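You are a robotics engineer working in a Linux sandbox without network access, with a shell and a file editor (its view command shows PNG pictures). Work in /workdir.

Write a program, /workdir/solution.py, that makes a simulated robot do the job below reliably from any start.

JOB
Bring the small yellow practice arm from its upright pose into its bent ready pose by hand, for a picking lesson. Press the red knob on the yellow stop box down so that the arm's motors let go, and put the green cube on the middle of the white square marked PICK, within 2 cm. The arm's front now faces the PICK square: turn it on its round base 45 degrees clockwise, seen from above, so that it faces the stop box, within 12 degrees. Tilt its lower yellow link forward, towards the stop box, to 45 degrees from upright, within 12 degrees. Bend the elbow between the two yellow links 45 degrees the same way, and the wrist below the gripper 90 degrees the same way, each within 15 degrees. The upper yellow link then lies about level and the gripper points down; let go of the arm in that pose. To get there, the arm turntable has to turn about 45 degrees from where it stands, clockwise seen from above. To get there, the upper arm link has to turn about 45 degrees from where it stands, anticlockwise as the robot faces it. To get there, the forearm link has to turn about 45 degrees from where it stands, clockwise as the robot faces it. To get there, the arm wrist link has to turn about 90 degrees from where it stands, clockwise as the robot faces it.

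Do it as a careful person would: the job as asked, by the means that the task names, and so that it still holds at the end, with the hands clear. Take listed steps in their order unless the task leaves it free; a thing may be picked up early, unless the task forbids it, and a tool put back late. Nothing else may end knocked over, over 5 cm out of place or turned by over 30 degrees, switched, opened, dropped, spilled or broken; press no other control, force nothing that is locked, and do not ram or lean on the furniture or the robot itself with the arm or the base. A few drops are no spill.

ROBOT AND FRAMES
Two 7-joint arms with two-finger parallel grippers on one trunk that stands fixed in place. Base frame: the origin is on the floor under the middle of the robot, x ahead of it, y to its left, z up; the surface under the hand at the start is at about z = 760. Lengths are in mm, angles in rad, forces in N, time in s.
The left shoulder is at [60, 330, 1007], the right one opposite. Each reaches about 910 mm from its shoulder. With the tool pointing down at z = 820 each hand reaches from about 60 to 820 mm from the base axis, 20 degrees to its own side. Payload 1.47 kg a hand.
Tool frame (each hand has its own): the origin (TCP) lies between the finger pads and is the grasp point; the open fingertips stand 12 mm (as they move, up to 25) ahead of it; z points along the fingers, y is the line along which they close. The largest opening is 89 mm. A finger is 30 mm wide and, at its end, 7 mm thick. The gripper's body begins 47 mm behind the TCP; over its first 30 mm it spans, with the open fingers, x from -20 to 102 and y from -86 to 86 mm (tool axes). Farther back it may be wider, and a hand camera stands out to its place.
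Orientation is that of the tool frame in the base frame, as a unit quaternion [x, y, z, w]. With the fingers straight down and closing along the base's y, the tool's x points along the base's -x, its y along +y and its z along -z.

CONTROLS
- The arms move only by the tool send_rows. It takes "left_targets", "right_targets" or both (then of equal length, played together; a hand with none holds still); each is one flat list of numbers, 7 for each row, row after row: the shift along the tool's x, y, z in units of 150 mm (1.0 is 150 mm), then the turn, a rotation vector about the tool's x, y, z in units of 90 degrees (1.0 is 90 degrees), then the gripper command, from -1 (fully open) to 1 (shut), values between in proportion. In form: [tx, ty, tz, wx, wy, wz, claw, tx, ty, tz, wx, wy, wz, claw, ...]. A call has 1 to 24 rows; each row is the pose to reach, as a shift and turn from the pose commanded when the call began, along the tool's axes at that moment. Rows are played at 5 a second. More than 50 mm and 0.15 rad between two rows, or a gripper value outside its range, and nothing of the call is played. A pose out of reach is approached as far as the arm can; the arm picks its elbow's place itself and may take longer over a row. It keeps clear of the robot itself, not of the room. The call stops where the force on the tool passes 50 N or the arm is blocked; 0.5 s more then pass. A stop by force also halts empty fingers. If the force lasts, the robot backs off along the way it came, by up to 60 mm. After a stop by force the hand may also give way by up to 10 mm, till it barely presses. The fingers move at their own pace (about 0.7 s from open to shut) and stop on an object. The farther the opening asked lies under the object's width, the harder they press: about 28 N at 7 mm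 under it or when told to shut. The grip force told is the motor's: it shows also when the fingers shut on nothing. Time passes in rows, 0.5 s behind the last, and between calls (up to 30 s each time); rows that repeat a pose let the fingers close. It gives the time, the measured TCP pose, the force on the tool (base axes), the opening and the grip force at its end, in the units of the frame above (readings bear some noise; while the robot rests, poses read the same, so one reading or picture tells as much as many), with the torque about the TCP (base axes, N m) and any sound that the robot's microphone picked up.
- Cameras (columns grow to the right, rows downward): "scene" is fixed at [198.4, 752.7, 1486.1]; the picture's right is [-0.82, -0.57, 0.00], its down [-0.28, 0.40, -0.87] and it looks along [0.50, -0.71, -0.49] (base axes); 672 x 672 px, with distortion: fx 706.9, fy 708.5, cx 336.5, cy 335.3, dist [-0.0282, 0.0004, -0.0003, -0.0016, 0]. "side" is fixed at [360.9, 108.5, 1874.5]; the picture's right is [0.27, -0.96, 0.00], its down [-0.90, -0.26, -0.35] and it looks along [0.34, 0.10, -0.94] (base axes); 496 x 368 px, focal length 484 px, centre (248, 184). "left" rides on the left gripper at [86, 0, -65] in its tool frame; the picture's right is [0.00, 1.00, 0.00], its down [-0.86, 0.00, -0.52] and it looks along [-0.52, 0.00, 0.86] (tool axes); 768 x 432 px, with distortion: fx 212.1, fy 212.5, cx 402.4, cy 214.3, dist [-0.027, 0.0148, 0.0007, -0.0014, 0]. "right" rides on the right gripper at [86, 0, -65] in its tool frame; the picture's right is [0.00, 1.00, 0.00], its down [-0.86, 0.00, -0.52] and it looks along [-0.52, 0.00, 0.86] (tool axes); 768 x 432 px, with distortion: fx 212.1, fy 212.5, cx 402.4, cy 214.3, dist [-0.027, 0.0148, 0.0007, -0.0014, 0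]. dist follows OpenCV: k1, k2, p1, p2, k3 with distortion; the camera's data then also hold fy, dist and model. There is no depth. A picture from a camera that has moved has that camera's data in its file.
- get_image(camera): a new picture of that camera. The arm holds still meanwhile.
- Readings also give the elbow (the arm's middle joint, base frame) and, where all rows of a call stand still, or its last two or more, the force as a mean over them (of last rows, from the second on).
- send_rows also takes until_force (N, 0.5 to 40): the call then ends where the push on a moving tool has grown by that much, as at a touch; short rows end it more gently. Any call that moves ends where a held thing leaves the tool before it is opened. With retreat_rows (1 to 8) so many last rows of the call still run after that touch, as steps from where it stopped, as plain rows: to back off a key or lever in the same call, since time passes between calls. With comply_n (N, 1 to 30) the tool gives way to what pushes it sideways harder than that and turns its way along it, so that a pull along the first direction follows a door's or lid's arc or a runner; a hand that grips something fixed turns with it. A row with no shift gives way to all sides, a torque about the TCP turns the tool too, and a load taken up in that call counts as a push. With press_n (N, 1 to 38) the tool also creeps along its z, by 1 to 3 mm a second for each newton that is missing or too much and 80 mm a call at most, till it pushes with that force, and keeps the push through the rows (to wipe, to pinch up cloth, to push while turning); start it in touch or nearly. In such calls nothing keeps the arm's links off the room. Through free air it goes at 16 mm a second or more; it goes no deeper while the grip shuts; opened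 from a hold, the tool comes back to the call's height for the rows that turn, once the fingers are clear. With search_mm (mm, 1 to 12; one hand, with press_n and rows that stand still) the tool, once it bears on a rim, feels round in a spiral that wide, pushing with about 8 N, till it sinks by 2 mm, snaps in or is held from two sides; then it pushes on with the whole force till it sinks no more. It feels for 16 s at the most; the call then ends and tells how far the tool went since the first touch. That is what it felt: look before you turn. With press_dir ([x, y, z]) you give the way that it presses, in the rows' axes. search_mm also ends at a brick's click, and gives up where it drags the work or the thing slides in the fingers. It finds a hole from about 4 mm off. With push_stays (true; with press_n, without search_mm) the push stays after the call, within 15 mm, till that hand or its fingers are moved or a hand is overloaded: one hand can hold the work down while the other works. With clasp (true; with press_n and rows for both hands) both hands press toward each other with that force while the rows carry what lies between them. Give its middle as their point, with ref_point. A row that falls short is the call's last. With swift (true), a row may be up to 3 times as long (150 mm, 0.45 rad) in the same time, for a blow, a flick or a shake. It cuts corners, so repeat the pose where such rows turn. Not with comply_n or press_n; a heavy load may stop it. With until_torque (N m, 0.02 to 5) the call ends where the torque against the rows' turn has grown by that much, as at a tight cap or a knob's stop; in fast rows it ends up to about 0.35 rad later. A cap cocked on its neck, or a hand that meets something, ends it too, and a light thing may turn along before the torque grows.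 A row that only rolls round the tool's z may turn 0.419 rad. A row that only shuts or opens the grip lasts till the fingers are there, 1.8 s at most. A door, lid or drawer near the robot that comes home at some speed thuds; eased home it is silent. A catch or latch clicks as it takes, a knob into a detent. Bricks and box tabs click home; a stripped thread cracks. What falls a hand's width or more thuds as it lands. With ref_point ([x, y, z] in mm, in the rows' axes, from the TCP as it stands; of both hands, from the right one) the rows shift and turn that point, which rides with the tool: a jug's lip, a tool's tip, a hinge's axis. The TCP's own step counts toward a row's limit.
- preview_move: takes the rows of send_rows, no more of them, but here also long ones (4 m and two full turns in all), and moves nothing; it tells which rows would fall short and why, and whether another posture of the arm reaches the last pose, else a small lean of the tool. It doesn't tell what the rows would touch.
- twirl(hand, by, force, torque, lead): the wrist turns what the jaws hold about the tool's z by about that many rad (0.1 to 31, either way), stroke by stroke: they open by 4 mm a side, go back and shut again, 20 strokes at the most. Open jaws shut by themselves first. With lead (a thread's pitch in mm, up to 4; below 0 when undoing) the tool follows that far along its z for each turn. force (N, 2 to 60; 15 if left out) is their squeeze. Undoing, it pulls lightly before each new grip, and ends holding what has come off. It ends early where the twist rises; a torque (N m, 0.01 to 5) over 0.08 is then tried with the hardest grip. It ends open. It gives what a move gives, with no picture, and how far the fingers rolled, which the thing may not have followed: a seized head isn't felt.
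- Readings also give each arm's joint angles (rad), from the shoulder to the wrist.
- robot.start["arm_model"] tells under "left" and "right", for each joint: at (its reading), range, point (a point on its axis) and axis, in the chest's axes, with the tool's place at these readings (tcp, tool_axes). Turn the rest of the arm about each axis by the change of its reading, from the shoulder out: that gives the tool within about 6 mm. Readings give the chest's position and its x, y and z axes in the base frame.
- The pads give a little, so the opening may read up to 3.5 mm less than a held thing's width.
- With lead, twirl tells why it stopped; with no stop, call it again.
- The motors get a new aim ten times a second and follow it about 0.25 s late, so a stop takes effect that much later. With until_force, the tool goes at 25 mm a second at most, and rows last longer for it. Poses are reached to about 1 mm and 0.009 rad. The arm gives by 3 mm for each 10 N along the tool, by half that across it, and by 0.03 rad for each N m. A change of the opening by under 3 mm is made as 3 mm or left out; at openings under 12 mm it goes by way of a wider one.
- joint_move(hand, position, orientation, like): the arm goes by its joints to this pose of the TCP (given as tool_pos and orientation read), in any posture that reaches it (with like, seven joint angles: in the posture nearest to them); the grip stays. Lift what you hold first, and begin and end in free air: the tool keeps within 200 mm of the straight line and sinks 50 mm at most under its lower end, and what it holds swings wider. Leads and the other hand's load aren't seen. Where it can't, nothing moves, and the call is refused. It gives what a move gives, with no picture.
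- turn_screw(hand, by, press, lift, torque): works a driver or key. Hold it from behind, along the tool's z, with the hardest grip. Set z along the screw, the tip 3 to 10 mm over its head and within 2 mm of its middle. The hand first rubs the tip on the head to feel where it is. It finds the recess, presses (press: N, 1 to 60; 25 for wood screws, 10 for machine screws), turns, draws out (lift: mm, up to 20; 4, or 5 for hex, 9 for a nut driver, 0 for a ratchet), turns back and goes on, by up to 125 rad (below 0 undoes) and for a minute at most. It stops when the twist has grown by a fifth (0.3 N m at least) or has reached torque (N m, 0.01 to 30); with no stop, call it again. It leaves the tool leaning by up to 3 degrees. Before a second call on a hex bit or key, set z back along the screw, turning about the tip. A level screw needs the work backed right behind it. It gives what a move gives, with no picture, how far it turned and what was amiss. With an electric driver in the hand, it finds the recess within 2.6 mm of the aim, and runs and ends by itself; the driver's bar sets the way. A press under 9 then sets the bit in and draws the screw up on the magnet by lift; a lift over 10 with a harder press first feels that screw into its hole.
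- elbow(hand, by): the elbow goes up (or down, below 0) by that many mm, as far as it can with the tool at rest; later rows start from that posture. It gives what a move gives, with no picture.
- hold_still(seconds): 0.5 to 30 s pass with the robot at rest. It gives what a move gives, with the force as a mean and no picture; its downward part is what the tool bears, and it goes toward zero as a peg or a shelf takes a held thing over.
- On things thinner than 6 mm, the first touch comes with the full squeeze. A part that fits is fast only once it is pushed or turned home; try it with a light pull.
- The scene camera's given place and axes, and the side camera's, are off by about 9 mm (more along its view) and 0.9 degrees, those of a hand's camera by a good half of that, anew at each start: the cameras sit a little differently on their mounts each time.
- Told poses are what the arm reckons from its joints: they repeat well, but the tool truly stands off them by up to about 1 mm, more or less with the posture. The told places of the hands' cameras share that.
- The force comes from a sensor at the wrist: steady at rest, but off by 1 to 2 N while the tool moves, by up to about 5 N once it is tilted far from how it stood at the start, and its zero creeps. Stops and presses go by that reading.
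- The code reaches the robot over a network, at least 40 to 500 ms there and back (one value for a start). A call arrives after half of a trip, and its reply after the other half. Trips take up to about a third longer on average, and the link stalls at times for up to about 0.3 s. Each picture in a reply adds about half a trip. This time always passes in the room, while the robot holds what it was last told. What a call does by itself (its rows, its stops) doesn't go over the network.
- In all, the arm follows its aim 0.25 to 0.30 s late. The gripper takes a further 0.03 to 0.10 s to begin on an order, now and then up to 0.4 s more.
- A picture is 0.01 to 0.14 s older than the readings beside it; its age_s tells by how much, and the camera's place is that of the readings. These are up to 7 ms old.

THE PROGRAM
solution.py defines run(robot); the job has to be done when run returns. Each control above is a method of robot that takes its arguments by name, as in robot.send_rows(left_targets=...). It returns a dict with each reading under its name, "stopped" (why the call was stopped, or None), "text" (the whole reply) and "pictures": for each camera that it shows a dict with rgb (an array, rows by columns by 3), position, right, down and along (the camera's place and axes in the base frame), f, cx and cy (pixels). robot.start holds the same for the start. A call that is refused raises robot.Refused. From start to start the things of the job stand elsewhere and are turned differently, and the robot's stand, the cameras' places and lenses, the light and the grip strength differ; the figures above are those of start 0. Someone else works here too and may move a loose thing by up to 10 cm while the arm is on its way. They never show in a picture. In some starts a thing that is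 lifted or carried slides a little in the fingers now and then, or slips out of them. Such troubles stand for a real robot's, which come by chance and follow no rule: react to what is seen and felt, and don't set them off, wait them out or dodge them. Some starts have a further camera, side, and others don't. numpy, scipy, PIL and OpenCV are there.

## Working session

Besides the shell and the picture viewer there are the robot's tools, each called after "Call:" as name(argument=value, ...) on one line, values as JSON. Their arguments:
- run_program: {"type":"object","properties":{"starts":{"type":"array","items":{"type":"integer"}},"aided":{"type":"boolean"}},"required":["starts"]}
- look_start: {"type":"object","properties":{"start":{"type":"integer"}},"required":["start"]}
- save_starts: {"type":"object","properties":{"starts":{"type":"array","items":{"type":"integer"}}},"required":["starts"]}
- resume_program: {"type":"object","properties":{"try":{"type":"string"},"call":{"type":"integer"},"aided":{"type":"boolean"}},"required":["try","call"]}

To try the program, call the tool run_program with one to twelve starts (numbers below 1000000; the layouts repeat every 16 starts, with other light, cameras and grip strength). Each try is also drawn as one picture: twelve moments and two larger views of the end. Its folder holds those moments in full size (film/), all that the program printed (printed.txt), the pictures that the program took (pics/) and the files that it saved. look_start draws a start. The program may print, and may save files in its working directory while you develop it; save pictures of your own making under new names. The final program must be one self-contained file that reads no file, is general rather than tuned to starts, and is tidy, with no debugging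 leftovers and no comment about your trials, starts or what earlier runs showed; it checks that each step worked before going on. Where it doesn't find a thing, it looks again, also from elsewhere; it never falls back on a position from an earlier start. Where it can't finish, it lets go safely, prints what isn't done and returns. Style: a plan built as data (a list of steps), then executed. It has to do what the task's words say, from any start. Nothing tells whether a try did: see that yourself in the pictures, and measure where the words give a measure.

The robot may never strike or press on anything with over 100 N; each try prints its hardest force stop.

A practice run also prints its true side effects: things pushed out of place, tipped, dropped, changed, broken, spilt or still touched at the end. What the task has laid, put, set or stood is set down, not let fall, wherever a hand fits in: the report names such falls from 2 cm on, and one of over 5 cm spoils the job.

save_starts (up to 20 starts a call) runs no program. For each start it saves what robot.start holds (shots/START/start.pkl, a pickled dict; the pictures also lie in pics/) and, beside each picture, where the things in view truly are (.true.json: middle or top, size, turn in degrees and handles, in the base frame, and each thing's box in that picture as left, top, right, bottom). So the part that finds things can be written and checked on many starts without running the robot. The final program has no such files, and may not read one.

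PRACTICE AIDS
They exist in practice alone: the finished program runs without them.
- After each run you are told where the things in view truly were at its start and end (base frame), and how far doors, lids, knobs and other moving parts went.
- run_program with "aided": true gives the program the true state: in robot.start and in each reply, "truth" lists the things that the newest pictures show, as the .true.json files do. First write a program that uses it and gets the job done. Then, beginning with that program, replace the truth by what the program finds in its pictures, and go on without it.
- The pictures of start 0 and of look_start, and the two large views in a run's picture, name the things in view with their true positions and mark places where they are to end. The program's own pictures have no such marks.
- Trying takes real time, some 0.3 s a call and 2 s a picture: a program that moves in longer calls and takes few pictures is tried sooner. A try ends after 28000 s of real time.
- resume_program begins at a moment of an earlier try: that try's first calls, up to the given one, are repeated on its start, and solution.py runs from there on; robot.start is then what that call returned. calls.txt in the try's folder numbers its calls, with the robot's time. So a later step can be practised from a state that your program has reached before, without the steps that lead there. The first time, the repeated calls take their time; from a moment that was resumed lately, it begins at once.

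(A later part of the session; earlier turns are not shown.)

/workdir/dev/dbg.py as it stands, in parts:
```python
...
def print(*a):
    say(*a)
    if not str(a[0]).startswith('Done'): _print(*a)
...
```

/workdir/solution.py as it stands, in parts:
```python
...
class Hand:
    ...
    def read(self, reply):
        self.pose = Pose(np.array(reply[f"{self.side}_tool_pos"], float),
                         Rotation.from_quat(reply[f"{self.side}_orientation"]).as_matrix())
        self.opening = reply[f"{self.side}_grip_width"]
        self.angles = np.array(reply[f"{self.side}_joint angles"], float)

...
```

Call:
run_program(starts=[1508,2711,4014,6021,9000,14009,26012,38001,52011,77007,300003,999997])

```text
start 1508: the program ran to its end; ended at 197 s after 108 calls; force stops 0; side effects: none; picture: runs/024_start1508/film.png
truly, at the start (base frame, mm): emergency stop knob middle [640.0, 230.0, 836.0], slid to 0.0 (shut 0.0, open 7.0); test cube middle [368.0, -192.0, 772.0], turned -85.0 degrees; pick sticker top [670.0, -20.0, 760.0], turned -90.0 degrees; arm turntable middle [900.0, -20.0, 852.0], turned to 0.0 degrees (shut 0.0, open 90.0); upper arm link middle [900.0, -20.0, 964.0], turned to -0.0 degrees (shut 0.0, open 85.0); forearm link middle [900.0, -20.0, 1100.0], turned to -0.0 degrees (shut 0.0, open 120.0); arm wrist link middle [900.0, -20.0, 1190.0], turned to -0.0 degrees (shut 0.0, open 90.0)
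truly, at the end (base frame, mm): emergency stop knob middle [640.0, 230.0, 829.0], slid to 7.0 (shut 0.0, open 7.0); test cube middle [668.0, -22.0, 772.0], turned -30.0 degrees; pick sticker top [670.0, -20.0, 760.0], turned -90.0 degrees; arm turntable middle [900.0, -20.0, 852.0], turned to -43.4 degrees (shut 0.0, open 90.0); upper arm link middle [854.0, 23.0, 937.0], turned to 45.6 degrees (shut 0.0, open 85.0); forearm link middle [767.0, 105.0, 982.0], turned to 43.3 degrees (shut 0.0, open 120.0); arm wrist link middle [727.0, 144.0, 948.0], turned to 89.1 degrees (shut 0.0, open 90.0); right gripper jaw middle [707.0, 125.0, 908.0], slid to 0.0 (shut 0.0, open 21.0); peg block middle [545.0, 70.0, 773.0], turned -90.0 degrees; brass peg middle [545.0, 120.0, 796.0], turned -90.0 degrees; left gripper jaw middle [744.0, 164.0, 908.0], slid to 0.0 (shut 0.0, open 21.0); test cube middle [360.0, -120.0, 772.0], turned -99.0 degrees; steel peg middle [540.0, 210.0, 790.0], turned -90.0 degrees; test cube middle [360.0, -264.0, 772.0], turned -71.0 degrees; cross screwdriver middle [380.0, -480.0, 775.0], turned -86.0 degrees; steel parts dish middle [758.0, 225.0, 777.0], turned -90.0 degrees
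truly, parts that move: emergency stop knob slides from 0 (shut) to 7 (open) mm: 0 at the start, 0 to 7 on the way, 7 at the end; arm turntable turns from 0 (shut) to 90 (open) degrees: 0 at the start, -44 to 0.3 on the way, -43.4 at the end; upper arm link turns from 0 (shut) to 85 (open) degrees: -0 at the start, -0.2 to 45.7 on the way, 45.6 at the end; forearm link turns from 0 (shut) to 120 (open) degrees: -0 at the start, -0 to 43.7 on the way, 43.3 at the end; arm wrist link turns from 0 (shut) to 90 (open) degrees: -0 at the start, -0 to 89.1 on the way, 89.1 at the end; bench scale tare button slides from 0 (shut) to 2 (open) mm: -0 at the start, -0 to -0 on the way, -0 at the end; left gripper jaw slides from 0 (shut) to 21 (open) mm: 0 at the start, 0 to 0 on the way, 0 at the end; right gripper jaw slides from 0 (shut) to 21 (open) mm: 0 at the start, 0 to 0 on the way, 0 at the end
Done: find the things on the bench.
Done: press the stop knob.
Done: measure the PICK square.
Done: put the green cube on PICK.
Done: turn the practice arm to face the stop box.
Done: tilt the lower link.
Done: bend the elbow.
Done: bend the wrist.
Done: check the pose with the hands clear.
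Done: check that the cube is still on PICK.

start 2711: the program ran to its end; ended at 221 s after 115 calls; force stops 0; side effects: none; picture: runs/024_start2711/film.png
truly, at the start (base frame, mm): emergency stop knob middle [640.0, 230.0, 836.0], slid to 0.0 (shut 0.0, open 7.0); test cube middle [565.0, -322.0, 772.0], turned -100.0 degrees; pick sticker top [670.0, -20.0, 760.0], turned -90.0 degrees; arm turntable middle [900.0, -20.0, 852.0], turned to 0.0 degrees (shut 0.0, open 90.0); upper arm link middle [900.0, -20.0, 964.0], turned to -0.0 degrees (shut 0.0, open 85.0); forearm link middle [900.0, -20.0, 1100.0], turned to -0.0 degrees (shut 0.0, open 120.0); arm wrist link middle [900.0, -20.0, 1190.0], turned to -0.0 degrees (shut 0.0, open 90.0)
truly, at the end (base frame, mm): emergency stop knob middle [640.0, 230.0, 829.0], slid to 7.0 (shut 0.0, open 7.0); test cube middle [670.0, -20.0, 772.0], turned -153.0 degrees; pick sticker top [670.0, -20.0, 760.0], turned -90.0 degrees; arm turntable middle [900.0, -20.0, 852.0], turned to -45.7 degrees (shut 0.0, open 90.0); upper arm link middle [856.0, 25.0, 937.0], turned to 45.4 degrees (shut 0.0, open 85.0); forearm link middle [773.0, 110.0, 981.0], turned to 44.2 degrees (shut 0.0, open 120.0); arm wrist link middle [734.0, 150.0, 947.0], turned to 88.4 degrees (shut 0.0, open 90.0); right gripper jaw middle [714.0, 132.0, 907.0], slid to 0.0 (shut 0.0, open 21.0); peg block middle [545.0, 70.0, 773.0], turned -90.0 degrees; brass peg middle [545.0, 120.0, 796.0], turned -90.0 degrees; left gripper jaw middle [752.0, 170.0, 907.0], slid to 0.0 (shut 0.0, open 21.0); steel peg middle [540.0, 210.0, 790.0], turned -90.0 degrees; test cube middle [555.0, -273.0, 772.0], turned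 -99.0 degrees; cross screwdriver middle [575.0, -633.0, 775.0], turned -86.0 degrees; steel parts dish middle [758.0, 225.0, 777.0], turned -90.0 degrees; test cube middle [563.0, -489.0, 772.0], turned -57.0 degrees
truly, parts that move: emergency stop knob slides from 0 (shut) to 7 (open) mm: 0 at the start, 0 to 7 on the way, 7 at the end; arm turntable turns from 0 (shut) to 90 (open) degrees: 0 at the start, -45.8 to 0 on the way, -45.7 at the end; upper arm link turns from 0 (shut) to 85 (open) degrees: -0 at the start, -0.1 to 45.7 on the way, 45.4 at the end; forearm link turns from 0 (shut) to 120 (open) degrees: -0 at the start, -0 to 44.5 on the way, 44.2 at the end; arm wrist link turns from 0 (shut) to 90 (open) degrees: -0 at the start, -0 to 88.4 on the way, 88.4 at the end; bench scale tare button slides from 0 (shut) to 2 (open) mm: -0 at the start, -0 to -0 on the way, -0 at the end; right gripper jaw slides from 0 (shut) to 21 (open) mm: 0 at the start, 0 to 0 on the way, 0 at the end; left gripper jaw slides from 0 (shut) to 21 (open) mm: 0 at the start, 0 to 0 on the way, 0 at the end
Done: find the things on the bench.
Done: press the stop knob.
Done: measure the PICK square.
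Done: put the green cube on PICK.
Done: turn the practice arm to face the stop box.
Done: tilt the lower link.
Done: bend the elbow.
Done: bend the wrist.
Done: check the pose with the hands clear.
Done: check that the cube is still on PICK.

start 4014: the program ran to its end; ended at 204 s after 113 calls; force stops 0; side effects: none; picture: runs/024_start4014/film.png
truly, at the start (base frame, mm): emergency stop knob middle [640.0, 230.0, 836.0], slid to 0.0 (shut 0.0, open 7.0); test cube middle [632.0, -255.0, 772.0], turned -163.0 degrees; pick sticker top [670.0, -20.0, 760.0], turned -90.0 degrees; arm turntable middle [900.0, -20.0, 852.0], turned to 0.0 degrees (shut 0.0, open 90.0); upper arm link middle [900.0, -20.0, 964.0], turned to -0.0 degrees (shut 0.0, open 85.0); forearm link middle [900.0, -20.0, 1100.0], turned to -0.0 degrees (shut 0.0, open 120.0); arm wrist link middle [900.0, -20.0, 1190.0], turned to -0.0 degrees (shut 0.0, open 90.0)
truly, at the end (base frame, mm): emergency stop knob middle [640.0, 230.0, 829.0], slid to 7.0 (shut 0.0, open 7.0); test cube middle [670.0, -20.0, 772.0], turned -153.0 degrees; pick sticker top [670.0, -20.0, 760.0], turned -90.0 degrees; arm turntable middle [900.0, -20.0, 852.0], turned to -45.1 degrees (shut 0.0, open 90.0); upper arm link middle [855.0, 25.0, 937.0], turned to 45.5 degrees (shut 0.0, open 85.0); forearm link middle [771.0, 109.0, 981.0], turned to 43.8 degrees (shut 0.0, open 120.0); arm wrist link middle [732.0, 148.0, 947.0], turned to 89.4 degrees (shut 0.0, open 90.0); right gripper jaw middle [713.0, 130.0, 908.0], slid to 0.0 (shut 0.0, open 21.0); peg block middle [545.0, 70.0, 773.0], turned -90.0 degrees; brass peg middle [545.0, 120.0, 796.0], turned -90.0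 degrees; test cube middle [555.0, -180.0, 772.0], turned -99.0 degrees; left gripper jaw middle [751.0, 168.0, 908.0], slid to 0.0 (shut 0.0, open 21.0); steel peg middle [540.0, 210.0, 790.0], turned -90.0 degrees; test cube middle [555.0, -324.0, 772.0], turned -71.0 degrees; cross screwdriver middle [575.0, -540.0, 775.0], turned -86.0 degrees; steel parts dish middle [758.0, 225.0, 777.0], turned -90.0 degrees
truly, parts that move: emergency stop knob slides from 0 (shut) to 7 (open) mm: 0 at the start, 0 to 7 on the way, 7 at the end; arm turntable turns from 0 (shut) to 90 (open) degrees: 0 at the start, -45.4 to 0 on the way, -45.1 at the end; upper arm link turns from 0 (shut) to 85 (open) degrees: -0 at the start, -0 to 45.6 on the way, 45.5 at the end; forearm link turns from 0 (shut) to 120 (open) degrees: -0 at the start, -0 to 44.7 on the way, 43.8 at the end; arm wrist link turns from 0 (shut) to 90 (open) degrees: -0 at the start, -0 to 89.4 on the way, 89.4 at the end; bench scale tare button slides from 0 (shut) to 2 (open) mm: -0 at the start, -0 to -0 on the way, -0 at the end; left gripper jaw slides from 0 (shut) to 21 (open) mm: 0 at the start, 0 to 0 on the way, 0 at the end; right gripper jaw slides from 0 (shut) to 21 (open) mm: 0 at the start, 0 to 0 on the way, 0 at the end
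Done: find the things on the bench.
Done: press the stop knob.
Done: measure the PICK square.
Done: put the green cube on PICK.
Done: turn the practice arm to face the stop box.
Done: tilt the lower link.
Done: bend the elbow.
Done: bend the wrist.
Done: check the pose with the hands clear.
Done: check that the cube is still on PICK.

start 6021: the program ran to its end; ended at 224 s after 114 calls; force stops 0; side effects: none; picture: runs/024_start6021/film.png
truly, at the start (base frame, mm): emergency stop knob middle [640.0, 280.0, 836.0], slid to 0.0 (shut 0.0, open 7.0); test cube middle [635.0, -128.0, 772.0], turned -146.0 degrees; pick sticker top [670.0, 30.0, 760.0], turned -90.0 degrees; arm turntable middle [900.0, 30.0, 852.0], turned to 0.0 degrees (shut 0.0, open 90.0); upper arm link middle [900.0, 30.0, 964.0], turned to -0.0 degrees (shut 0.0, open 85.0); forearm link middle [900.0, 30.0, 1100.0], turned to -0.0 degrees (shut 0.0, open 120.0); arm wrist link middle [900.0, 30.0, 1190.0], turned to -0.0 degrees (shut 0.0, open 90.0)
truly, at the end (base frame, mm): emergency stop knob middle [640.0, 280.0, 829.0], slid to 7.0 (shut 0.0, open 7.0); test cube middle [667.0, 31.0, 772.0], turned -149.0 degrees; pick sticker top [670.0, 30.0, 760.0], turned -90.0 degrees; arm turntable middle [900.0, 30.0, 852.0], turned to -45.3 degrees (shut 0.0, open 90.0); upper arm link middle [855.0, 75.0, 937.0], turned to 45.7 degrees (shut 0.0, open 85.0); forearm link middle [771.0, 160.0, 981.0], turned to 43.6 degrees (shut 0.0, open 120.0); arm wrist link middle [733.0, 199.0, 947.0], turned to 89.4 degrees (shut 0.0, open 90.0); test cube middle [555.0, -25.0, 772.0], turned -99.0 degrees; right gripper jaw middle [713.0, 181.0, 907.0], slid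 to 0.0 (shut 0.0, open 21.0); peg block middle [545.0, 120.0, 773.0], turned -90.0 degrees; brass peg middle [545.0, 170.0, 796.0], turned -90.0 degrees; left gripper jaw middle [751.0, 219.0, 907.0], slid to 0.0 (shut 0.0, open 21.0); test cube middle [555.0, -169.0, 772.0], turned -71.0 degrees; steel peg middle [540.0, 260.0, 790.0], turned -90.0 degrees; test cube middle [563.0, -241.0, 772.0], turned -57.0 degrees; steel parts dish middle [758.0, 275.0, 777.0], turned -90.0 degrees
truly, parts that move: emergency stop knob slides from 0 (shut) to 7 (open) mm: 0 at the start, 0 to 7 on the way, 7 at the end; arm turntable turns from 0 (shut) to 90 (open) degrees: 0 at the start, -45.7 to 0 on the way, -45.3 at the end; upper arm link turns from 0 (shut) to 85 (open) degrees: -0 at the start, -0.1 to 45.8 on the way, 45.7 at the end; forearm link turns from 0 (shut) to 120 (open) degrees: -0 at the start, -0 to 44.2 on the way, 43.6 at the end; arm wrist link turns from 0 (shut) to 90 (open) degrees: -0 at the start, -0 to 89.4 on the way, 89.4 at the end; bench scale tare button slides from 0 (shut) to 2 (open) mm: -0 at the start, -0 to -0 on the way, -0 at the end; left gripper jaw slides from 0 (shut) to 21 (open) mm: 0 at the start, 0 to 0 on the way, 0 at the end; right gripper jaw slides from 0 (shut) to 21 (open) mm: 0 at the start, 0 to 0 on the way, 0 at the end
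Done: find the things on the bench.
Done: press the stop knob.
Done: measure the PICK square.
Done: put the green cube on PICK.
Done: turn the practice arm to face the stop box.
Done: tilt the lower link.
Done: bend the elbow.
Done: bend the wrist.
Done: check the pose with the hands clear.
Done: check that the cube is still on PICK.

start 9000: the program ran to its end; ended at 239 s after 114 calls; force stops 0; side effects: none; picture: runs/024_start9000/film.png
truly, at the start (base frame, mm): emergency stop knob middle [640.0, 330.0, 836.0], slid to 0.0 (shut 0.0, open 7.0); test cube middle [605.0, -83.0, 772.0], turned 69.0 degrees; pick sticker top [670.0, 80.0, 760.0], turned -90.0 degrees; arm turntable middle [900.0, 80.0, 852.0], turned to 0.0 degrees (shut 0.0, open 90.0); upper arm link middle [900.0, 80.0, 964.0], turned to -0.0 degrees (shut 0.0, open 85.0); forearm link middle [900.0, 80.0, 1100.0], turned to -0.0 degrees (shut 0.0, open 120.0); arm wrist link middle [900.0, 80.0, 1190.0], turned to -0.0 degrees (shut 0.0, open 90.0)
truly, at the end (base frame, mm): emergency stop knob middle [640.0, 330.0, 829.0], slid to 7.0 (shut 0.0, open 7.0); test cube middle [670.0, 81.0, 772.0], turned 34.0 degrees; pick sticker top [670.0, 80.0, 760.0], turned -90.0 degrees; arm turntable middle [900.0, 80.0, 852.0], turned to -45.2 degrees (shut 0.0, open 90.0); upper arm link middle [855.0, 125.0, 937.0], turned to 45.9 degrees (shut 0.0, open 85.0); forearm link middle [771.0, 210.0, 980.0], turned to 43.6 degrees (shut 0.0, open 120.0); arm wrist link middle [732.0, 249.0, 946.0], turned to 88.7 degrees (shut 0.0, open 90.0); right gripper jaw middle [712.0, 231.0, 906.0], slid to 0.0 (shut 0.0, open 21.0); peg block middle [545.0, 170.0,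 773.0], turned -90.0 degrees; brass peg middle [545.0, 220.0, 796.0], turned -90.0 degrees; test cube middle [441.0, -20.0, 772.0], turned -99.0 degrees; left gripper jaw middle [750.0, 269.0, 906.0], slid to 0.0 (shut 0.0, open 21.0); steel peg middle [540.0, 310.0, 790.0], turned -90.0 degrees; test cube middle [441.0, -164.0, 772.0], turned -71.0 degrees; steel parts dish middle [758.0, 325.0, 777.0], turned -90.0 degrees; test cube middle [449.0, -236.0, 772.0], turned -57.0 degrees
truly, parts that move: emergency stop knob slides from 0 (shut) to 7 (open) mm: 0 at the start, 0 to 7 on the way, 7 at the end; arm turntable turns from 0 (shut) to 90 (open) degrees: 0 at the start, -45.2 to 0 on the way, -45.2 at the end; upper arm link turns from 0 (shut) to 85 (open) degrees: -0 at the start, -0.1 to 46.1 on the way, 45.9 at the end; forearm link turns from 0 (shut) to 120 (open) degrees: -0 at the start, -0 to 44.5 on the way, 43.6 at the end; arm wrist link turns from 0 (shut) to 90 (open) degrees: -0 at the start, -0 to 88.7 on the way, 88.7 at the end; free key slides from 0 (shut) to 1 (open) mm: -0 at the start, -0 to -0 on the way, -0 at the end; elbow minus key slides from 0 (shut) to 1 (open) mm: -0 at the start, -0 to -0 on the way, -0 at the end; bench scale tare button slides from 0 (shut) to 2 (open) mm: -0 at the start, -0 to -0 on the way, -0 at the end
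Done: find the things on the bench.
Done: press the stop knob.
Done: measure the PICK square.
Done: put the green cube on PICK.
Done: turn the practice arm to face the stop box.
Done: tilt the lower link.
Done: bend the elbow.
Done: bend the wrist.
Done: check the pose with the hands clear.
Done: check that the cube is still on PICK.

start 14009: the program ran to its end; ended at 190 s after 109 calls; force stops 0; side effects: none; picture: runs/024_start14009/film.png
truly, at the start (base frame, mm): emergency stop knob middle [640.0, 380.0, 836.0], slid to 0.0 (shut 0.0, open 7.0); test cube middle [618.0, 25.0, 772.0], turned 144.0 degrees; pick sticker top [670.0, 130.0, 760.0], turned -90.0 degrees; arm turntable middle [900.0, 130.0, 852.0], turned to 0.0 degrees (shut 0.0, open 90.0); upper arm link middle [900.0, 130.0, 964.0], turned to -0.0 degrees (shut 0.0, open 85.0); forearm link middle [900.0, 130.0, 1100.0], turned to -0.0 degrees (shut 0.0, open 120.0); arm wrist link middle [900.0, 130.0, 1190.0], turned to -0.0 degrees (shut 0.0, open 90.0)
truly, at the end (base frame, mm): emergency stop knob middle [640.0, 380.0, 829.0], slid to 7.0 (shut 0.0, open 7.0); test cube middle [673.0, 130.0, 772.0], turned 162.0 degrees; pick sticker top [670.0, 130.0, 760.0], turned -90.0 degrees; arm turntable middle [900.0, 130.0, 852.0], turned to -45.1 degrees (shut 0.0, open 90.0); upper arm link middle [855.0, 175.0, 937.0], turned to 46.3 degrees (shut 0.0, open 85.0); forearm link middle [770.0, 260.0, 978.0], turned to 44.4 degrees (shut 0.0, open 120.0); arm wrist link middle [732.0, 299.0, 943.0], turned to 89.2 degrees (shut 0.0, open 90.0); test cube middle [555.0, 112.0, 772.0], turned -99.0 degrees; right gripper jaw middle [713.0, 280.0, 903.0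], slid to 0.0 (shut 0.0, open 21.0); peg block middle [545.0, 220.0, 773.0], turned -90.0 degrees; brass peg middle [545.0, 270.0, 796.0], turned -90.0 degrees; test cube middle [555.0, -32.0, 772.0], turned -71.0 degrees; left gripper jaw middle [751.0, 318.0, 903.0], slid to 0.0 (shut 0.0, open 21.0); steel peg middle [540.0, 360.0, 790.0], turned -90.0 degrees; test cube middle [563.0, -104.0, 772.0], turned -57.0 degrees; steel parts dish middle [758.0, 375.0, 777.0], turned -90.0 degrees
truly, parts that move: emergency stop knob slides from 0 (shut) to 7 (open) mm: 0 at the start, 0 to 7 on the way, 7 at the end; arm turntable turns from 0 (shut) to 90 (open) degrees: 0 at the start, -45.1 to 0 on the way, -45.1 at the end; upper arm link turns from 0 (shut) to 85 (open) degrees: -0 at the start, -0 to 46.4 on the way, 46.3 at the end; forearm link turns from 0 (shut) to 120 (open) degrees: -0 at the start, -0 to 44.9 on the way, 44.4 at the end; arm wrist link turns from 0 (shut) to 90 (open) degrees: -0 at the start, -0 to 89.2 on the way, 89.2 at the end; free key slides from 0 (shut) to 1 (open) mm: -0 at the start, -0 to -0 on the way, -0 at the end; open key slides from 0 (shut) to 1 (open) mm: -0 at the start, -0 to -0 on the way, -0 at the end; speed key slides from 0 (shut) to 1 (open) mm: -0 at the start, -0 to -0 on the way, -0 at the end
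Done: find the things on the bench.
Done: press the stop knob.
Done: measure the PICK square.
Done: put the green cube on PICK.
Done: turn the practice arm to face the stop box.
Done: tilt the lower link.
Done: bend the elbow.
Done: bend the wrist.
Done: check the pose with the hands clear.
Done: check that the cube is still on PICK.

start 26012: the program ran to its end; ended at 205 s after 117 calls; force stops 0; side effects: none; picture: runs/024_start26012/film.png
truly, at the start (base frame, mm): emergency stop knob middle [640.0, 330.0, 836.0], slid to 0.0 (shut 0.0, open 7.0); test cube middle [581.0, -91.0, 772.0], turned -53.0 degrees; pick sticker top [670.0, 80.0, 760.0], turned -90.0 degrees; arm turntable middle [900.0, 80.0, 852.0], turned to 0.0 degrees (shut 0.0, open 90.0); upper arm link middle [900.0, 80.0, 964.0], turned to -0.0 degrees (shut 0.0, open 85.0); forearm link middle [900.0, 80.0, 1100.0], turned to -0.0 degrees (shut 0.0, open 120.0); arm wrist link middle [900.0, 80.0, 1190.0], turned to -0.0 degrees (shut 0.0, open 90.0)
truly, at the end (base frame, mm): emergency stop knob middle [640.0, 330.0, 829.0], slid to 7.0 (shut 0.0, open 7.0); test cube middle [672.0, 83.0, 772.0], turned -56.0 degrees; pick sticker top [670.0, 80.0, 760.0], turned -90.0 degrees; arm turntable middle [900.0, 80.0, 852.0], turned to -45.9 degrees (shut 0.0, open 90.0); upper arm link middle [856.0, 125.0, 937.0], turned to 45.8 degrees (shut 0.0, open 85.0); forearm link middle [773.0, 211.0, 980.0], turned to 43.8 degrees (shut 0.0, open 120.0); arm wrist link middle [734.0, 251.0, 946.0], turned to 89.1 degrees (shut 0.0, open 90.0); right gripper jaw middle [714.0, 233.0, 907.0], slid to 0.0 (shut 0.0, open 21.0); brass peg middle [545.0, 220.0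, 796.0], turned -90.0 degrees; peg block middle [545.0, 170.0, 773.0], turned -90.0 degrees; test cube middle [520.0, -20.0, 772.0], turned -99.0 degrees; left gripper jaw middle [753.0, 270.0, 907.0], slid to 0.0 (shut 0.0, open 21.0); steel peg middle [540.0, 310.0, 790.0], turned -90.0 degrees; test cube middle [520.0, -164.0, 772.0], turned -71.0 degrees; steel parts dish middle [758.0, 325.0, 777.0], turned -90.0 degrees; test cube middle [528.0, -236.0, 772.0], turned -57.0 degrees
truly, parts that move: emergency stop knob slides from 0 (shut) to 7 (open) mm: 0 at the start, 0 to 7 on the way, 7 at the end; arm turntable turns from 0 (shut) to 90 (open) degrees: 0 at the start, -45.9 to 0 on the way, -45.9 at the end; upper arm link turns from 0 (shut) to 85 (open) degrees: -0 at the start, -0.2 to 45.9 on the way, 45.8 at the end; forearm link turns from 0 (shut) to 120 (open) degrees: -0 at the start, -0 to 44.6 on the way, 43.8 at the end; arm wrist link turns from 0 (shut) to 90 (open) degrees: -0 at the start, -0 to 89.1 on the way, 89.1 at the end; free key slides from 0 (shut) to 1 (open) mm: -0 at the start, -0 to -0 on the way, -0 at the end; open key slides from 0 (shut) to 1 (open) mm: -0 at the start, -0 to -0 on the way, -0 at the end; speed key slides from 0 (shut) to 1 (open) mm: -0 at the start, -0 to -0 on the way, -0 at the end
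Done: find the things on the bench.
Done: press the stop knob.
Done: measure the PICK square.
Done: put the green cube on PICK.
Done: turn the practice arm to face the stop box.
Done: tilt the lower link.
Done: bend the elbow.
Done: bend the wrist.
Done: check the pose with the hands clear.
Done: check that the cube is still on PICK.

start 38001: the program ran to its end; ended at 210 s after 113 calls; force stops 0; side effects: none; picture: runs/024_start38001/film.png
truly, at the start (base frame, mm): emergency stop knob middle [640.0, 330.0, 836.0], slid to 0.0 (shut 0.0, open 7.0); test cube middle [532.0, -60.0, 772.0], turned -154.0 degrees; pick sticker top [670.0, 80.0, 760.0], turned -90.0 degrees; arm turntable middle [900.0, 80.0, 852.0], turned to 0.0 degrees (shut 0.0, open 90.0); upper arm link middle [900.0, 80.0, 964.0], turned to -0.0 degrees (shut 0.0, open 85.0); forearm link middle [900.0, 80.0, 1100.0], turned to -0.0 degrees (shut 0.0, open 120.0); arm wrist link middle [900.0, 80.0, 1190.0], turned to -0.0 degrees (shut 0.0, open 90.0)
truly, at the end (base frame, mm): emergency stop knob middle [640.0, 330.0, 829.0], slid to 7.0 (shut 0.0, open 7.0); test cube middle [670.0, 78.0, 772.0], turned -146.0 degrees; pick sticker top [670.0, 80.0, 760.0], turned -90.0 degrees; arm turntable middle [900.0, 80.0, 852.0], turned to -45.9 degrees (shut 0.0, open 90.0); upper arm link middle [854.0, 127.0, 935.0], turned to 47.6 degrees (shut 0.0, open 85.0); forearm link middle [771.0, 214.0, 975.0], turned to 43.6 degrees (shut 0.0, open 120.0); arm wrist link middle [732.0, 253.0, 939.0], turned to 87.8 degrees (shut 0.0, open 90.0); right gripper jaw middle [712.0, 235.0, 900.0], slid to 0.0 (shut 0.0, open 21.0); peg block middle [545.0, 170.0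, 773.0], turned -90.0 degrees; brass peg middle [545.0, 220.0, 796.0], turned -90.0 degrees; test cube middle [469.0, -20.0, 772.0], turned -99.0 degrees; left gripper jaw middle [751.0, 272.0, 900.0], slid to 0.0 (shut 0.0, open 21.0); steel peg middle [540.0, 310.0, 790.0], turned -90.0 degrees; test cube middle [469.0, -164.0, 772.0], turned -71.0 degrees; test cube middle [477.0, -236.0, 772.0], turned -57.0 degrees; steel parts dish middle [758.0, 325.0, 777.0], turned -90.0 degrees
truly, parts that move: emergency stop knob slides from 0 (shut) to 7 (open) mm: 0 at the start, 0 to 7 on the way, 7 at the end; arm turntable turns from 0 (shut) to 90 (open) degrees: 0 at the start, -45.9 to 0.2 on the way, -45.9 at the end; upper arm link turns from 0 (shut) to 85 (open) degrees: -0 at the start, -0.1 to 47.7 on the way, 47.6 at the end; forearm link turns from 0 (shut) to 120 (open) degrees: -0 at the start, -0 to 43.9 on the way, 43.6 at the end; arm wrist link turns from 0 (shut) to 90 (open) degrees: -0 at the start, -0 to 87.8 on the way, 87.8 at the end; bench scale tare button slides from 0 (shut) to 2 (open) mm: -0 at the start, -0 to -0 on the way, -0 at the end; left gripper jaw slides from 0 (shut) to 21 (open) mm: 0 at the start, 0 to 0 on the way, 0 at the end; right gripper jaw slides from 0 (shut) to 21 (open) mm: 0 at the start, 0 to 0 on the way, 0 at the end
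Done: find the things on the bench.
Done: press the stop knob.
Done: measure the PICK square.
Done: put the green cube on PICK.
Done: turn the practice arm to face the stop box.
Done: tilt the lower link.
Done: bend the elbow.
Done: bend the wrist.
Done: check the pose with the hands clear.
Done: check that the cube is still on PICK.

start 52011: the program ran to its end; ended at 250 s after 113 calls; force stops 0; side effects: none; picture: runs/024_start52011/film.png
truly, at the start (base frame, mm): emergency stop knob middle [640.0, 330.0, 836.0], slid to 0.0 (shut 0.0, open 7.0); test cube middle [538.0, -202.0, 772.0], turned 79.0 degrees; pick sticker top [670.0, 80.0, 760.0], turned -90.0 degrees; arm turntable middle [900.0, 80.0, 852.0], turned to 0.0 degrees (shut 0.0, open 90.0); upper arm link middle [900.0, 80.0, 964.0], turned to -0.0 degrees (shut 0.0, open 85.0); forearm link middle [900.0, 80.0, 1100.0], turned to -0.0 degrees (shut 0.0, open 120.0); arm wrist link middle [900.0, 80.0, 1190.0], turned to -0.0 degrees (shut 0.0, open 90.0)
truly, at the end (base frame, mm): emergency stop knob middle [640.0, 330.0, 829.0], slid to 7.0 (shut 0.0, open 7.0); test cube middle [668.0, 80.0, 772.0], turned 34.0 degrees; pick sticker top [670.0, 80.0, 760.0], turned -90.0 degrees; arm turntable middle [900.0, 80.0, 852.0], turned to -44.9 degrees (shut 0.0, open 90.0); upper arm link middle [855.0, 125.0, 937.0], turned to 46.0 degrees (shut 0.0, open 85.0); forearm link middle [770.0, 209.0, 978.0], turned to 44.8 degrees (shut 0.0, open 120.0); arm wrist link middle [731.0, 248.0, 943.0], turned to 88.1 degrees (shut 0.0, open 90.0); right gripper jaw middle [712.0, 230.0, 903.0], slid to 0.0 (shut 0.0, open 21.0); peg block middle [545.0, 170.0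, 773.0], turned -90.0 degrees; brass peg middle [545.0, 220.0, 796.0], turned -90.0 degrees; test cube middle [555.0, -112.0, 772.0], turned -99.0 degrees; left gripper jaw middle [750.0, 268.0, 903.0], slid to 0.0 (shut 0.0, open 21.0); steel peg middle [540.0, 310.0, 790.0], turned -90.0 degrees; test cube middle [555.0, -256.0, 772.0], turned -71.0 degrees; steel parts dish middle [758.0, 325.0, 777.0], turned -90.0 degrees; cross screwdriver middle [575.0, -472.0, 775.0], turned -86.0 degrees
truly, parts that move: emergency stop knob slides from 0 (shut) to 7 (open) mm: 0 at the start, 0 to 7 on the way, 7 at the end; arm turntable turns from 0 (shut) to 90 (open) degrees: 0 at the start, -44.9 to 0.2 on the way, -44.9 at the end; upper arm link turns from 0 (shut) to 85 (open) degrees: -0 at the start, -0.1 to 46.4 on the way, 46 at the end; forearm link turns from 0 (shut) to 120 (open) degrees: -0 at the start, -0 to 45.1 on the way, 44.8 at the end; arm wrist link turns from 0 (shut) to 90 (open) degrees: -0 at the start, -0 to 88.1 on the way, 88.1 at the end; free key slides from 0 (shut) to 1 (open) mm: -0 at the start, -0 to -0 on the way, -0 at the end; close key slides from 0 (shut) to 1 (open) mm: -0 at the start, -0 to -0 on the way, -0 at the end; wrist minus key slides from 0 (shut) to 1 (open) mm: -0 at the start, -0 to -0 on the way, -0 at the end
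Done: find the things on the bench.
Done: press the stop knob.
Done: measure the PICK square.
Done: put the green cube on PICK.
Done: turn the practice arm to face the stop box.
Done: tilt the lower link.
Done: bend the elbow.
Done: bend the wrist.
Done: check the pose with the hands clear.
Done: check that the cube is still on PICK.

start 77007: the program ran to its end; ended at 211 s after 114 calls; force stops 0; side effects: none; picture: runs/024_start77007/film.png
truly, at the start (base frame, mm): emergency stop knob middle [640.0, 330.0, 836.0], slid to 0.0 (shut 0.0, open 7.0); test cube middle [615.0, -182.0, 772.0], turned 90.0 degrees; pick sticker top [670.0, 80.0, 760.0], turned -90.0 degrees; arm turntable middle [900.0, 80.0, 852.0], turned to 0.0 degrees (shut 0.0, open 90.0); upper arm link middle [900.0, 80.0, 964.0], turned to -0.0 degrees (shut 0.0, open 85.0); forearm link middle [900.0, 80.0, 1100.0], turned to -0.0 degrees (shut 0.0, open 120.0); arm wrist link middle [900.0, 80.0, 1190.0], turned to -0.0 degrees (shut 0.0, open 90.0)
truly, at the end (base frame, mm): emergency stop knob middle [640.0, 330.0, 829.0], slid to 7.0 (shut 0.0, open 7.0); test cube middle [669.0, 79.0, 772.0], turned 124.0 degrees; pick sticker top [670.0, 80.0, 760.0], turned -90.0 degrees; arm turntable middle [900.0, 80.0, 852.0], turned to -44.3 degrees (shut 0.0, open 90.0); upper arm link middle [854.0, 125.0, 936.0], turned to 46.3 degrees (shut 0.0, open 85.0); forearm link middle [768.0, 208.0, 980.0], turned to 42.5 degrees (shut 0.0, open 120.0); arm wrist link middle [728.0, 247.0, 947.0], turned to 88.5 degrees (shut 0.0, open 90.0); right gripper jaw middle [708.0, 230.0, 907.0], slid to 0.0 (shut 0.0, open 21.0); peg block middle [545.0, 170.0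, 773.0], turned -90.0 degrees; brass peg middle [545.0, 220.0, 796.0], turned -90.0 degrees; left gripper jaw middle [746.0, 268.0, 907.0], slid to 0.0 (shut 0.0, open 21.0); test cube middle [555.0, -140.0, 772.0], turned -99.0 degrees; steel peg middle [540.0, 310.0, 790.0], turned -90.0 degrees; cross screwdriver middle [575.0, -500.0, 775.0], turned -86.0 degrees; test cube middle [555.0, -284.0, 772.0], turned -71.0 degrees; steel parts dish middle [758.0, 325.0, 777.0], turned -90.0 degrees
truly, parts that move: emergency stop knob slides from 0 (shut) to 7 (open) mm: 0 at the start, 0 to 7 on the way, 7 at the end; arm turntable turns from 0 (shut) to 90 (open) degrees: 0 at the start, -44.7 to 0.3 on the way, -44.3 at the end; upper arm link turns from 0 (shut) to 85 (open) degrees: -0 at the start, -0.1 to 46.7 on the way, 46.3 at the end; forearm link turns from 0 (shut) to 120 (open) degrees: -0 at the start, -0 to 44 on the way, 42.5 at the end; arm wrist link turns from 0 (shut) to 90 (open) degrees: -0 at the start, -0 to 88.5 on the way, 88.5 at the end; free key slides from 0 (shut) to 1 (open) mm: -0 at the start, -0 to -0 on the way, -0 at the end; close key slides from 0 (shut) to 1 (open) mm: -0 at the start, -0 to -0 on the way, -0 at the end; wrist minus key slides from 0 (shut) to 1 (open) mm: -0 at the start, -0 to -0 on the way, -0 at the end
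Done: find the things on the bench.
Done: press the stop knob.
Done: measure the PICK square.
Done: put the green cube on PICK.
Done: turn the practice arm to face the stop box.
Done: tilt the lower link.
Done: bend the elbow.
Done: bend the wrist.
Done: check the pose with the hands clear.
Done: check that the cube is still on PICK.

start 300003: the program ran to its end; ended at 241 s after 116 calls; force stops 0; side effects: none; picture: runs/024_start300003/film.png
truly, at the start (base frame, mm): emergency stop knob middle [640.0, 380.0, 836.0], slid to 0.0 (shut 0.0, open 7.0); test cube middle [607.0, -62.0, 772.0], turned 65.0 degrees; pick sticker top [670.0, 130.0, 760.0], turned -90.0 degrees; arm turntable middle [900.0, 130.0, 852.0], turned to 0.0 degrees (shut 0.0, open 90.0); upper arm link middle [900.0, 130.0, 964.0], turned to -0.0 degrees (shut 0.0, open 85.0); forearm link middle [900.0, 130.0, 1100.0], turned to -0.0 degrees (shut 0.0, open 120.0); arm wrist link middle [900.0, 130.0, 1190.0], turned to -0.0 degrees (shut 0.0, open 90.0)
truly, at the end (base frame, mm): emergency stop knob middle [640.0, 380.0, 829.0], slid to 7.0 (shut 0.0, open 7.0); test cube middle [668.0, 132.0, 772.0], turned 38.0 degrees; pick sticker top [670.0, 130.0, 760.0], turned -90.0 degrees; arm turntable middle [900.0, 130.0, 852.0], turned to -45.0 degrees (shut 0.0, open 90.0); upper arm link middle [855.0, 174.0, 938.0], turned to 45.3 degrees (shut 0.0, open 85.0); forearm link middle [771.0, 258.0, 984.0], turned to 42.4 degrees (shut 0.0, open 120.0); arm wrist link middle [732.0, 298.0, 951.0], turned to 90.0 degrees (shut 0.0, open 90.0); right gripper jaw middle [712.0, 280.0, 912.0], slid to 0.0 (shut 0.0, open 21.0); peg block middle [545.0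, 220.0, 773.0], turned -90.0 degrees; brass peg middle [545.0, 270.0, 796.0], turned -90.0 degrees; test cube middle [555.0, -35.0, 772.0], turned -99.0 degrees; left gripper jaw middle [750.0, 318.0, 912.0], slid to 0.0 (shut 0.0, open 21.0); steel peg middle [540.0, 360.0, 790.0], turned -90.0 degrees; test cube middle [555.0, -179.0, 772.0], turned -71.0 degrees; free key middle [588.0, -831.0, 789.0], slid to -0.0 (shut 0.0, open 1.0); steel parts dish middle [758.0, 375.0, 777.0], turned -90.0 degrees
truly, parts that move: emergency stop knob slides from 0 (shut) to 7 (open) mm: 0 at the start, 0 to 7 on the way, 7 at the end; arm turntable turns from 0 (shut) to 90 (open) degrees: 0 at the start, -45.1 to 0 on the way, -45 at the end; upper arm link turns from 0 (shut) to 85 (open) degrees: -0 at the start, -0.1 to 45.6 on the way, 45.3 at the end; forearm link turns from 0 (shut) to 120 (open) degrees: -0 at the start, -0 to 43.6 on the way, 42.4 at the end; arm wrist link turns from 0 (shut) to 90 (open) degrees: -0 at the start, -0 to 90 on the way, 90 at the end; free key slides from 0 (shut) to 1 (open) mm: -0 at the start, -0 to -0 on the way, -0 at the end; open key slides from 0 (shut) to 1 (open) mm: -0 at the start, -0 to -0 on the way, -0 at the end; speed key slides from 0 (shut) to 1 (open) mm: -0 at the start, -0 to -0 on the way, -0 at the end
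Done: find the things on the bench.
Done: press the stop knob.
Done: measure the PICK square.
Done: put the green cube on PICK.
Done: turn the practice arm to face the stop box.
Done: tilt the lower link.
Done: bend the elbow.
Done: bend the wrist.
Done: check the pose with the hands clear.
Done: check that the cube is still on PICK.

start 999997: the program ran to its end; ended at 193 s after 108 calls; force stops 0; side effects: none; picture: runs/024_start999997/film.png
truly, at the start (base frame, mm): emergency stop knob middle [640.0, 380.0, 836.0], slid to 0.0 (shut 0.0, open 7.0); test cube middle [509.0, -8.0, 772.0], turned -108.0 degrees; pick sticker top [670.0, 130.0, 760.0], turned -90.0 degrees; arm turntable middle [900.0, 130.0, 852.0], turned to 0.0 degrees (shut 0.0, open 90.0); upper arm link middle [900.0, 130.0, 964.0], turned to -0.0 degrees (shut 0.0, open 85.0); forearm link middle [900.0, 130.0, 1100.0], turned to -0.0 degrees (shut 0.0, open 120.0); arm wrist link middle [900.0, 130.0, 1190.0], turned to -0.0 degrees (shut 0.0, open 90.0)
truly, at the end (base frame, mm): emergency stop knob middle [640.0, 380.0, 829.0], slid to 7.0 (shut 0.0, open 7.0); test cube middle [670.0, 130.0, 772.0], turned -108.0 degrees; pick sticker top [670.0, 130.0, 760.0], turned -90.0 degrees; arm turntable middle [900.0, 130.0, 852.0], turned to -44.5 degrees (shut 0.0, open 90.0); upper arm link middle [854.0, 175.0, 936.0], turned to 46.5 degrees (shut 0.0, open 85.0); forearm link middle [769.0, 259.0, 979.0], turned to 43.0 degrees (shut 0.0, open 120.0); arm wrist link middle [729.0, 298.0, 945.0], turned to 89.8 degrees (shut 0.0, open 90.0); test cube middle [555.0, 101.0, 772.0], turned -99.0 degrees; right gripper jaw middle [710.0, 279.0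, 905.0], slid to 0.0 (shut 0.0, open 21.0); peg block middle [545.0, 220.0, 773.0], turned -90.0 degrees; brass peg middle [545.0, 270.0, 796.0], turned -90.0 degrees; test cube middle [555.0, -43.0, 772.0], turned -71.0 degrees; left gripper jaw middle [748.0, 317.0, 905.0], slid to 0.0 (shut 0.0, open 21.0); steel peg middle [540.0, 360.0, 790.0], turned -90.0 degrees; test cube middle [563.0, -115.0, 772.0], turned -57.0 degrees; free key middle [588.0, -831.0, 789.0], slid to -0.0 (shut 0.0, open 1.0)
truly, parts that move: emergency stop knob slides from 0 (shut) to 7 (open) mm: 0 at the start, 0 to 7 on the way, 7 at the end; arm turntable turns from 0 (shut) to 90 (open) degrees: 0 at the start, -44.8 to 0.1 on the way, -44.5 at the end; upper arm link turns from 0 (shut) to 85 (open) degrees: -0 at the start, -0 to 46.7 on the way, 46.5 at the end; forearm link turns from 0 (shut) to 120 (open) degrees: -0 at the start, -0 to 43.6 on the way, 43 at the end; arm wrist link turns from 0 (shut) to 90 (open) degrees: -0 at the start, -0 to 89.8 on the way, 89.8 at the end; free key slides from 0 (shut) to 1 (open) mm: -0 at the start, -0 to -0 on the way, -0 at the end; open key slides from 0 (shut) to 1 (open) mm: -0 at the start, -0 to -0 on the way, -0 at the end; speed key slides from 0 (shut) to 1 (open) mm: -0 at the start, -0 to -0 on the way, -0 at the end
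Done: find the things on the bench.
Done: press the stop knob.
Done: measure the PICK square.
Done: put the green cube on PICK.
Done: turn the practice arm to face the stop box.
Done: tilt the lower link.
Done: bend the elbow.
Done: bend the wrist.
Done: check the pose with the hands clear.
Done: check that the cube is still on PICK.
```

View /workdir/runs/024_start2711/film.png

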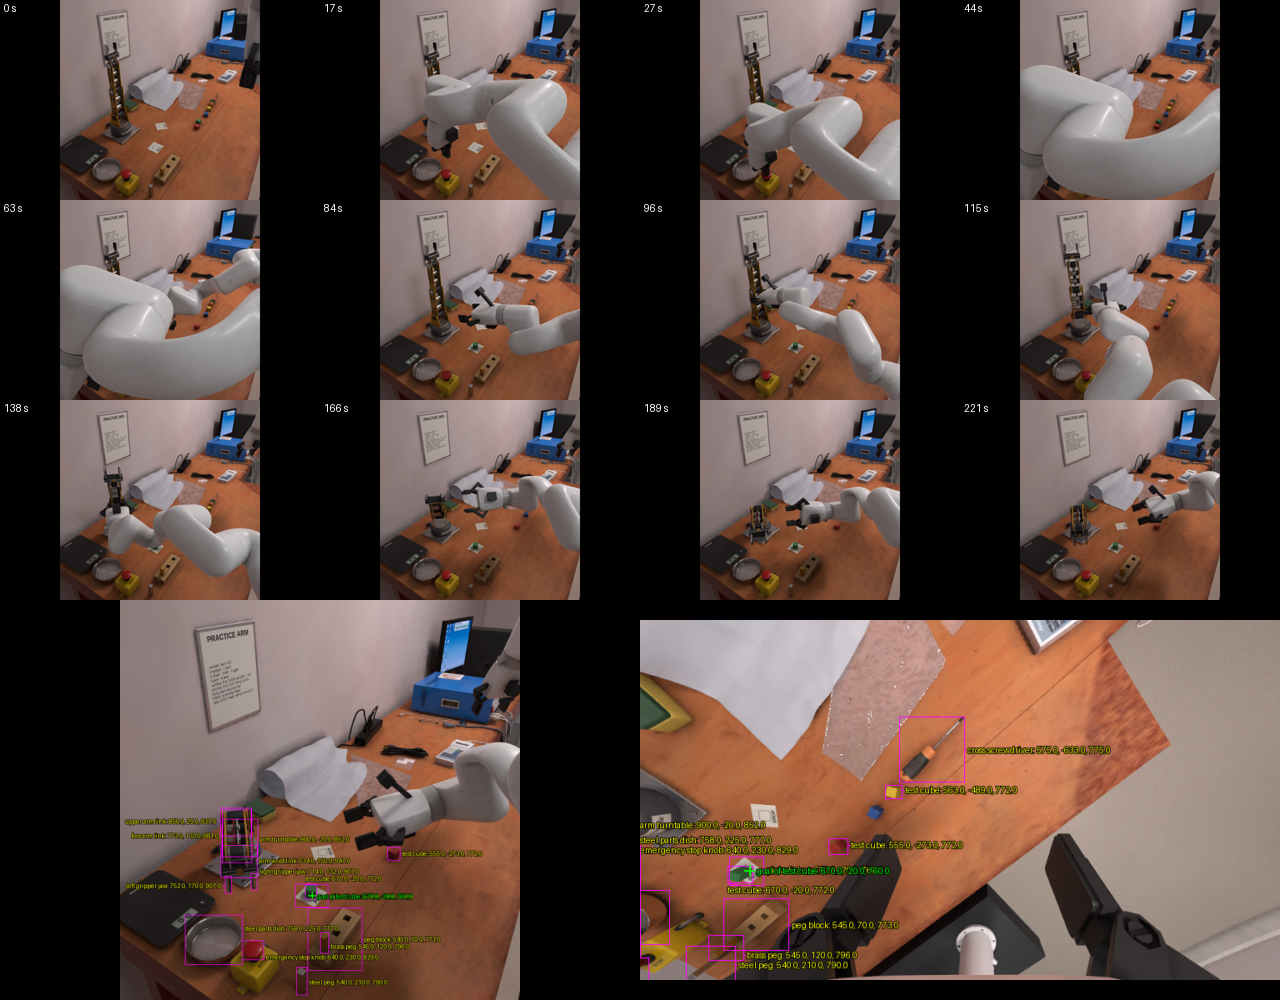

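```bash
cd /workdir; cmp solution.py runs/024_start999997/solution.py && echo same; tail -5 solution.py
```

```text
same
            print(f"Stopped: {trouble}.")
            print("Not done: " + "; ".join(later.task for later in PLAN[number:]) + ".")
            withdraw(job)
            return
        print(f"Done: {step.task}.")
```

```bash
cd /workdir && cmp solution.py dev/final_v1.py && echo "same as final_v1" && python3 -c "import ast;ast.parse(open('solution.py').read());print('parses')" && wc -l solution.py && ls -d runs/024_* && grep -nE "open\(|truth|pickle|imwrite|np\.load" solution.py || true
```

```text
same as final_v1
parses
1058 solution.py
runs/024_start14009
runs/024_start1508
runs/024_start26012
runs/024_start2711
runs/024_start300003
runs/024_start38001
runs/024_start4014
runs/024_start52011
runs/024_start6021
runs/024_start77007
runs/024_start9000
runs/024_start999997
```

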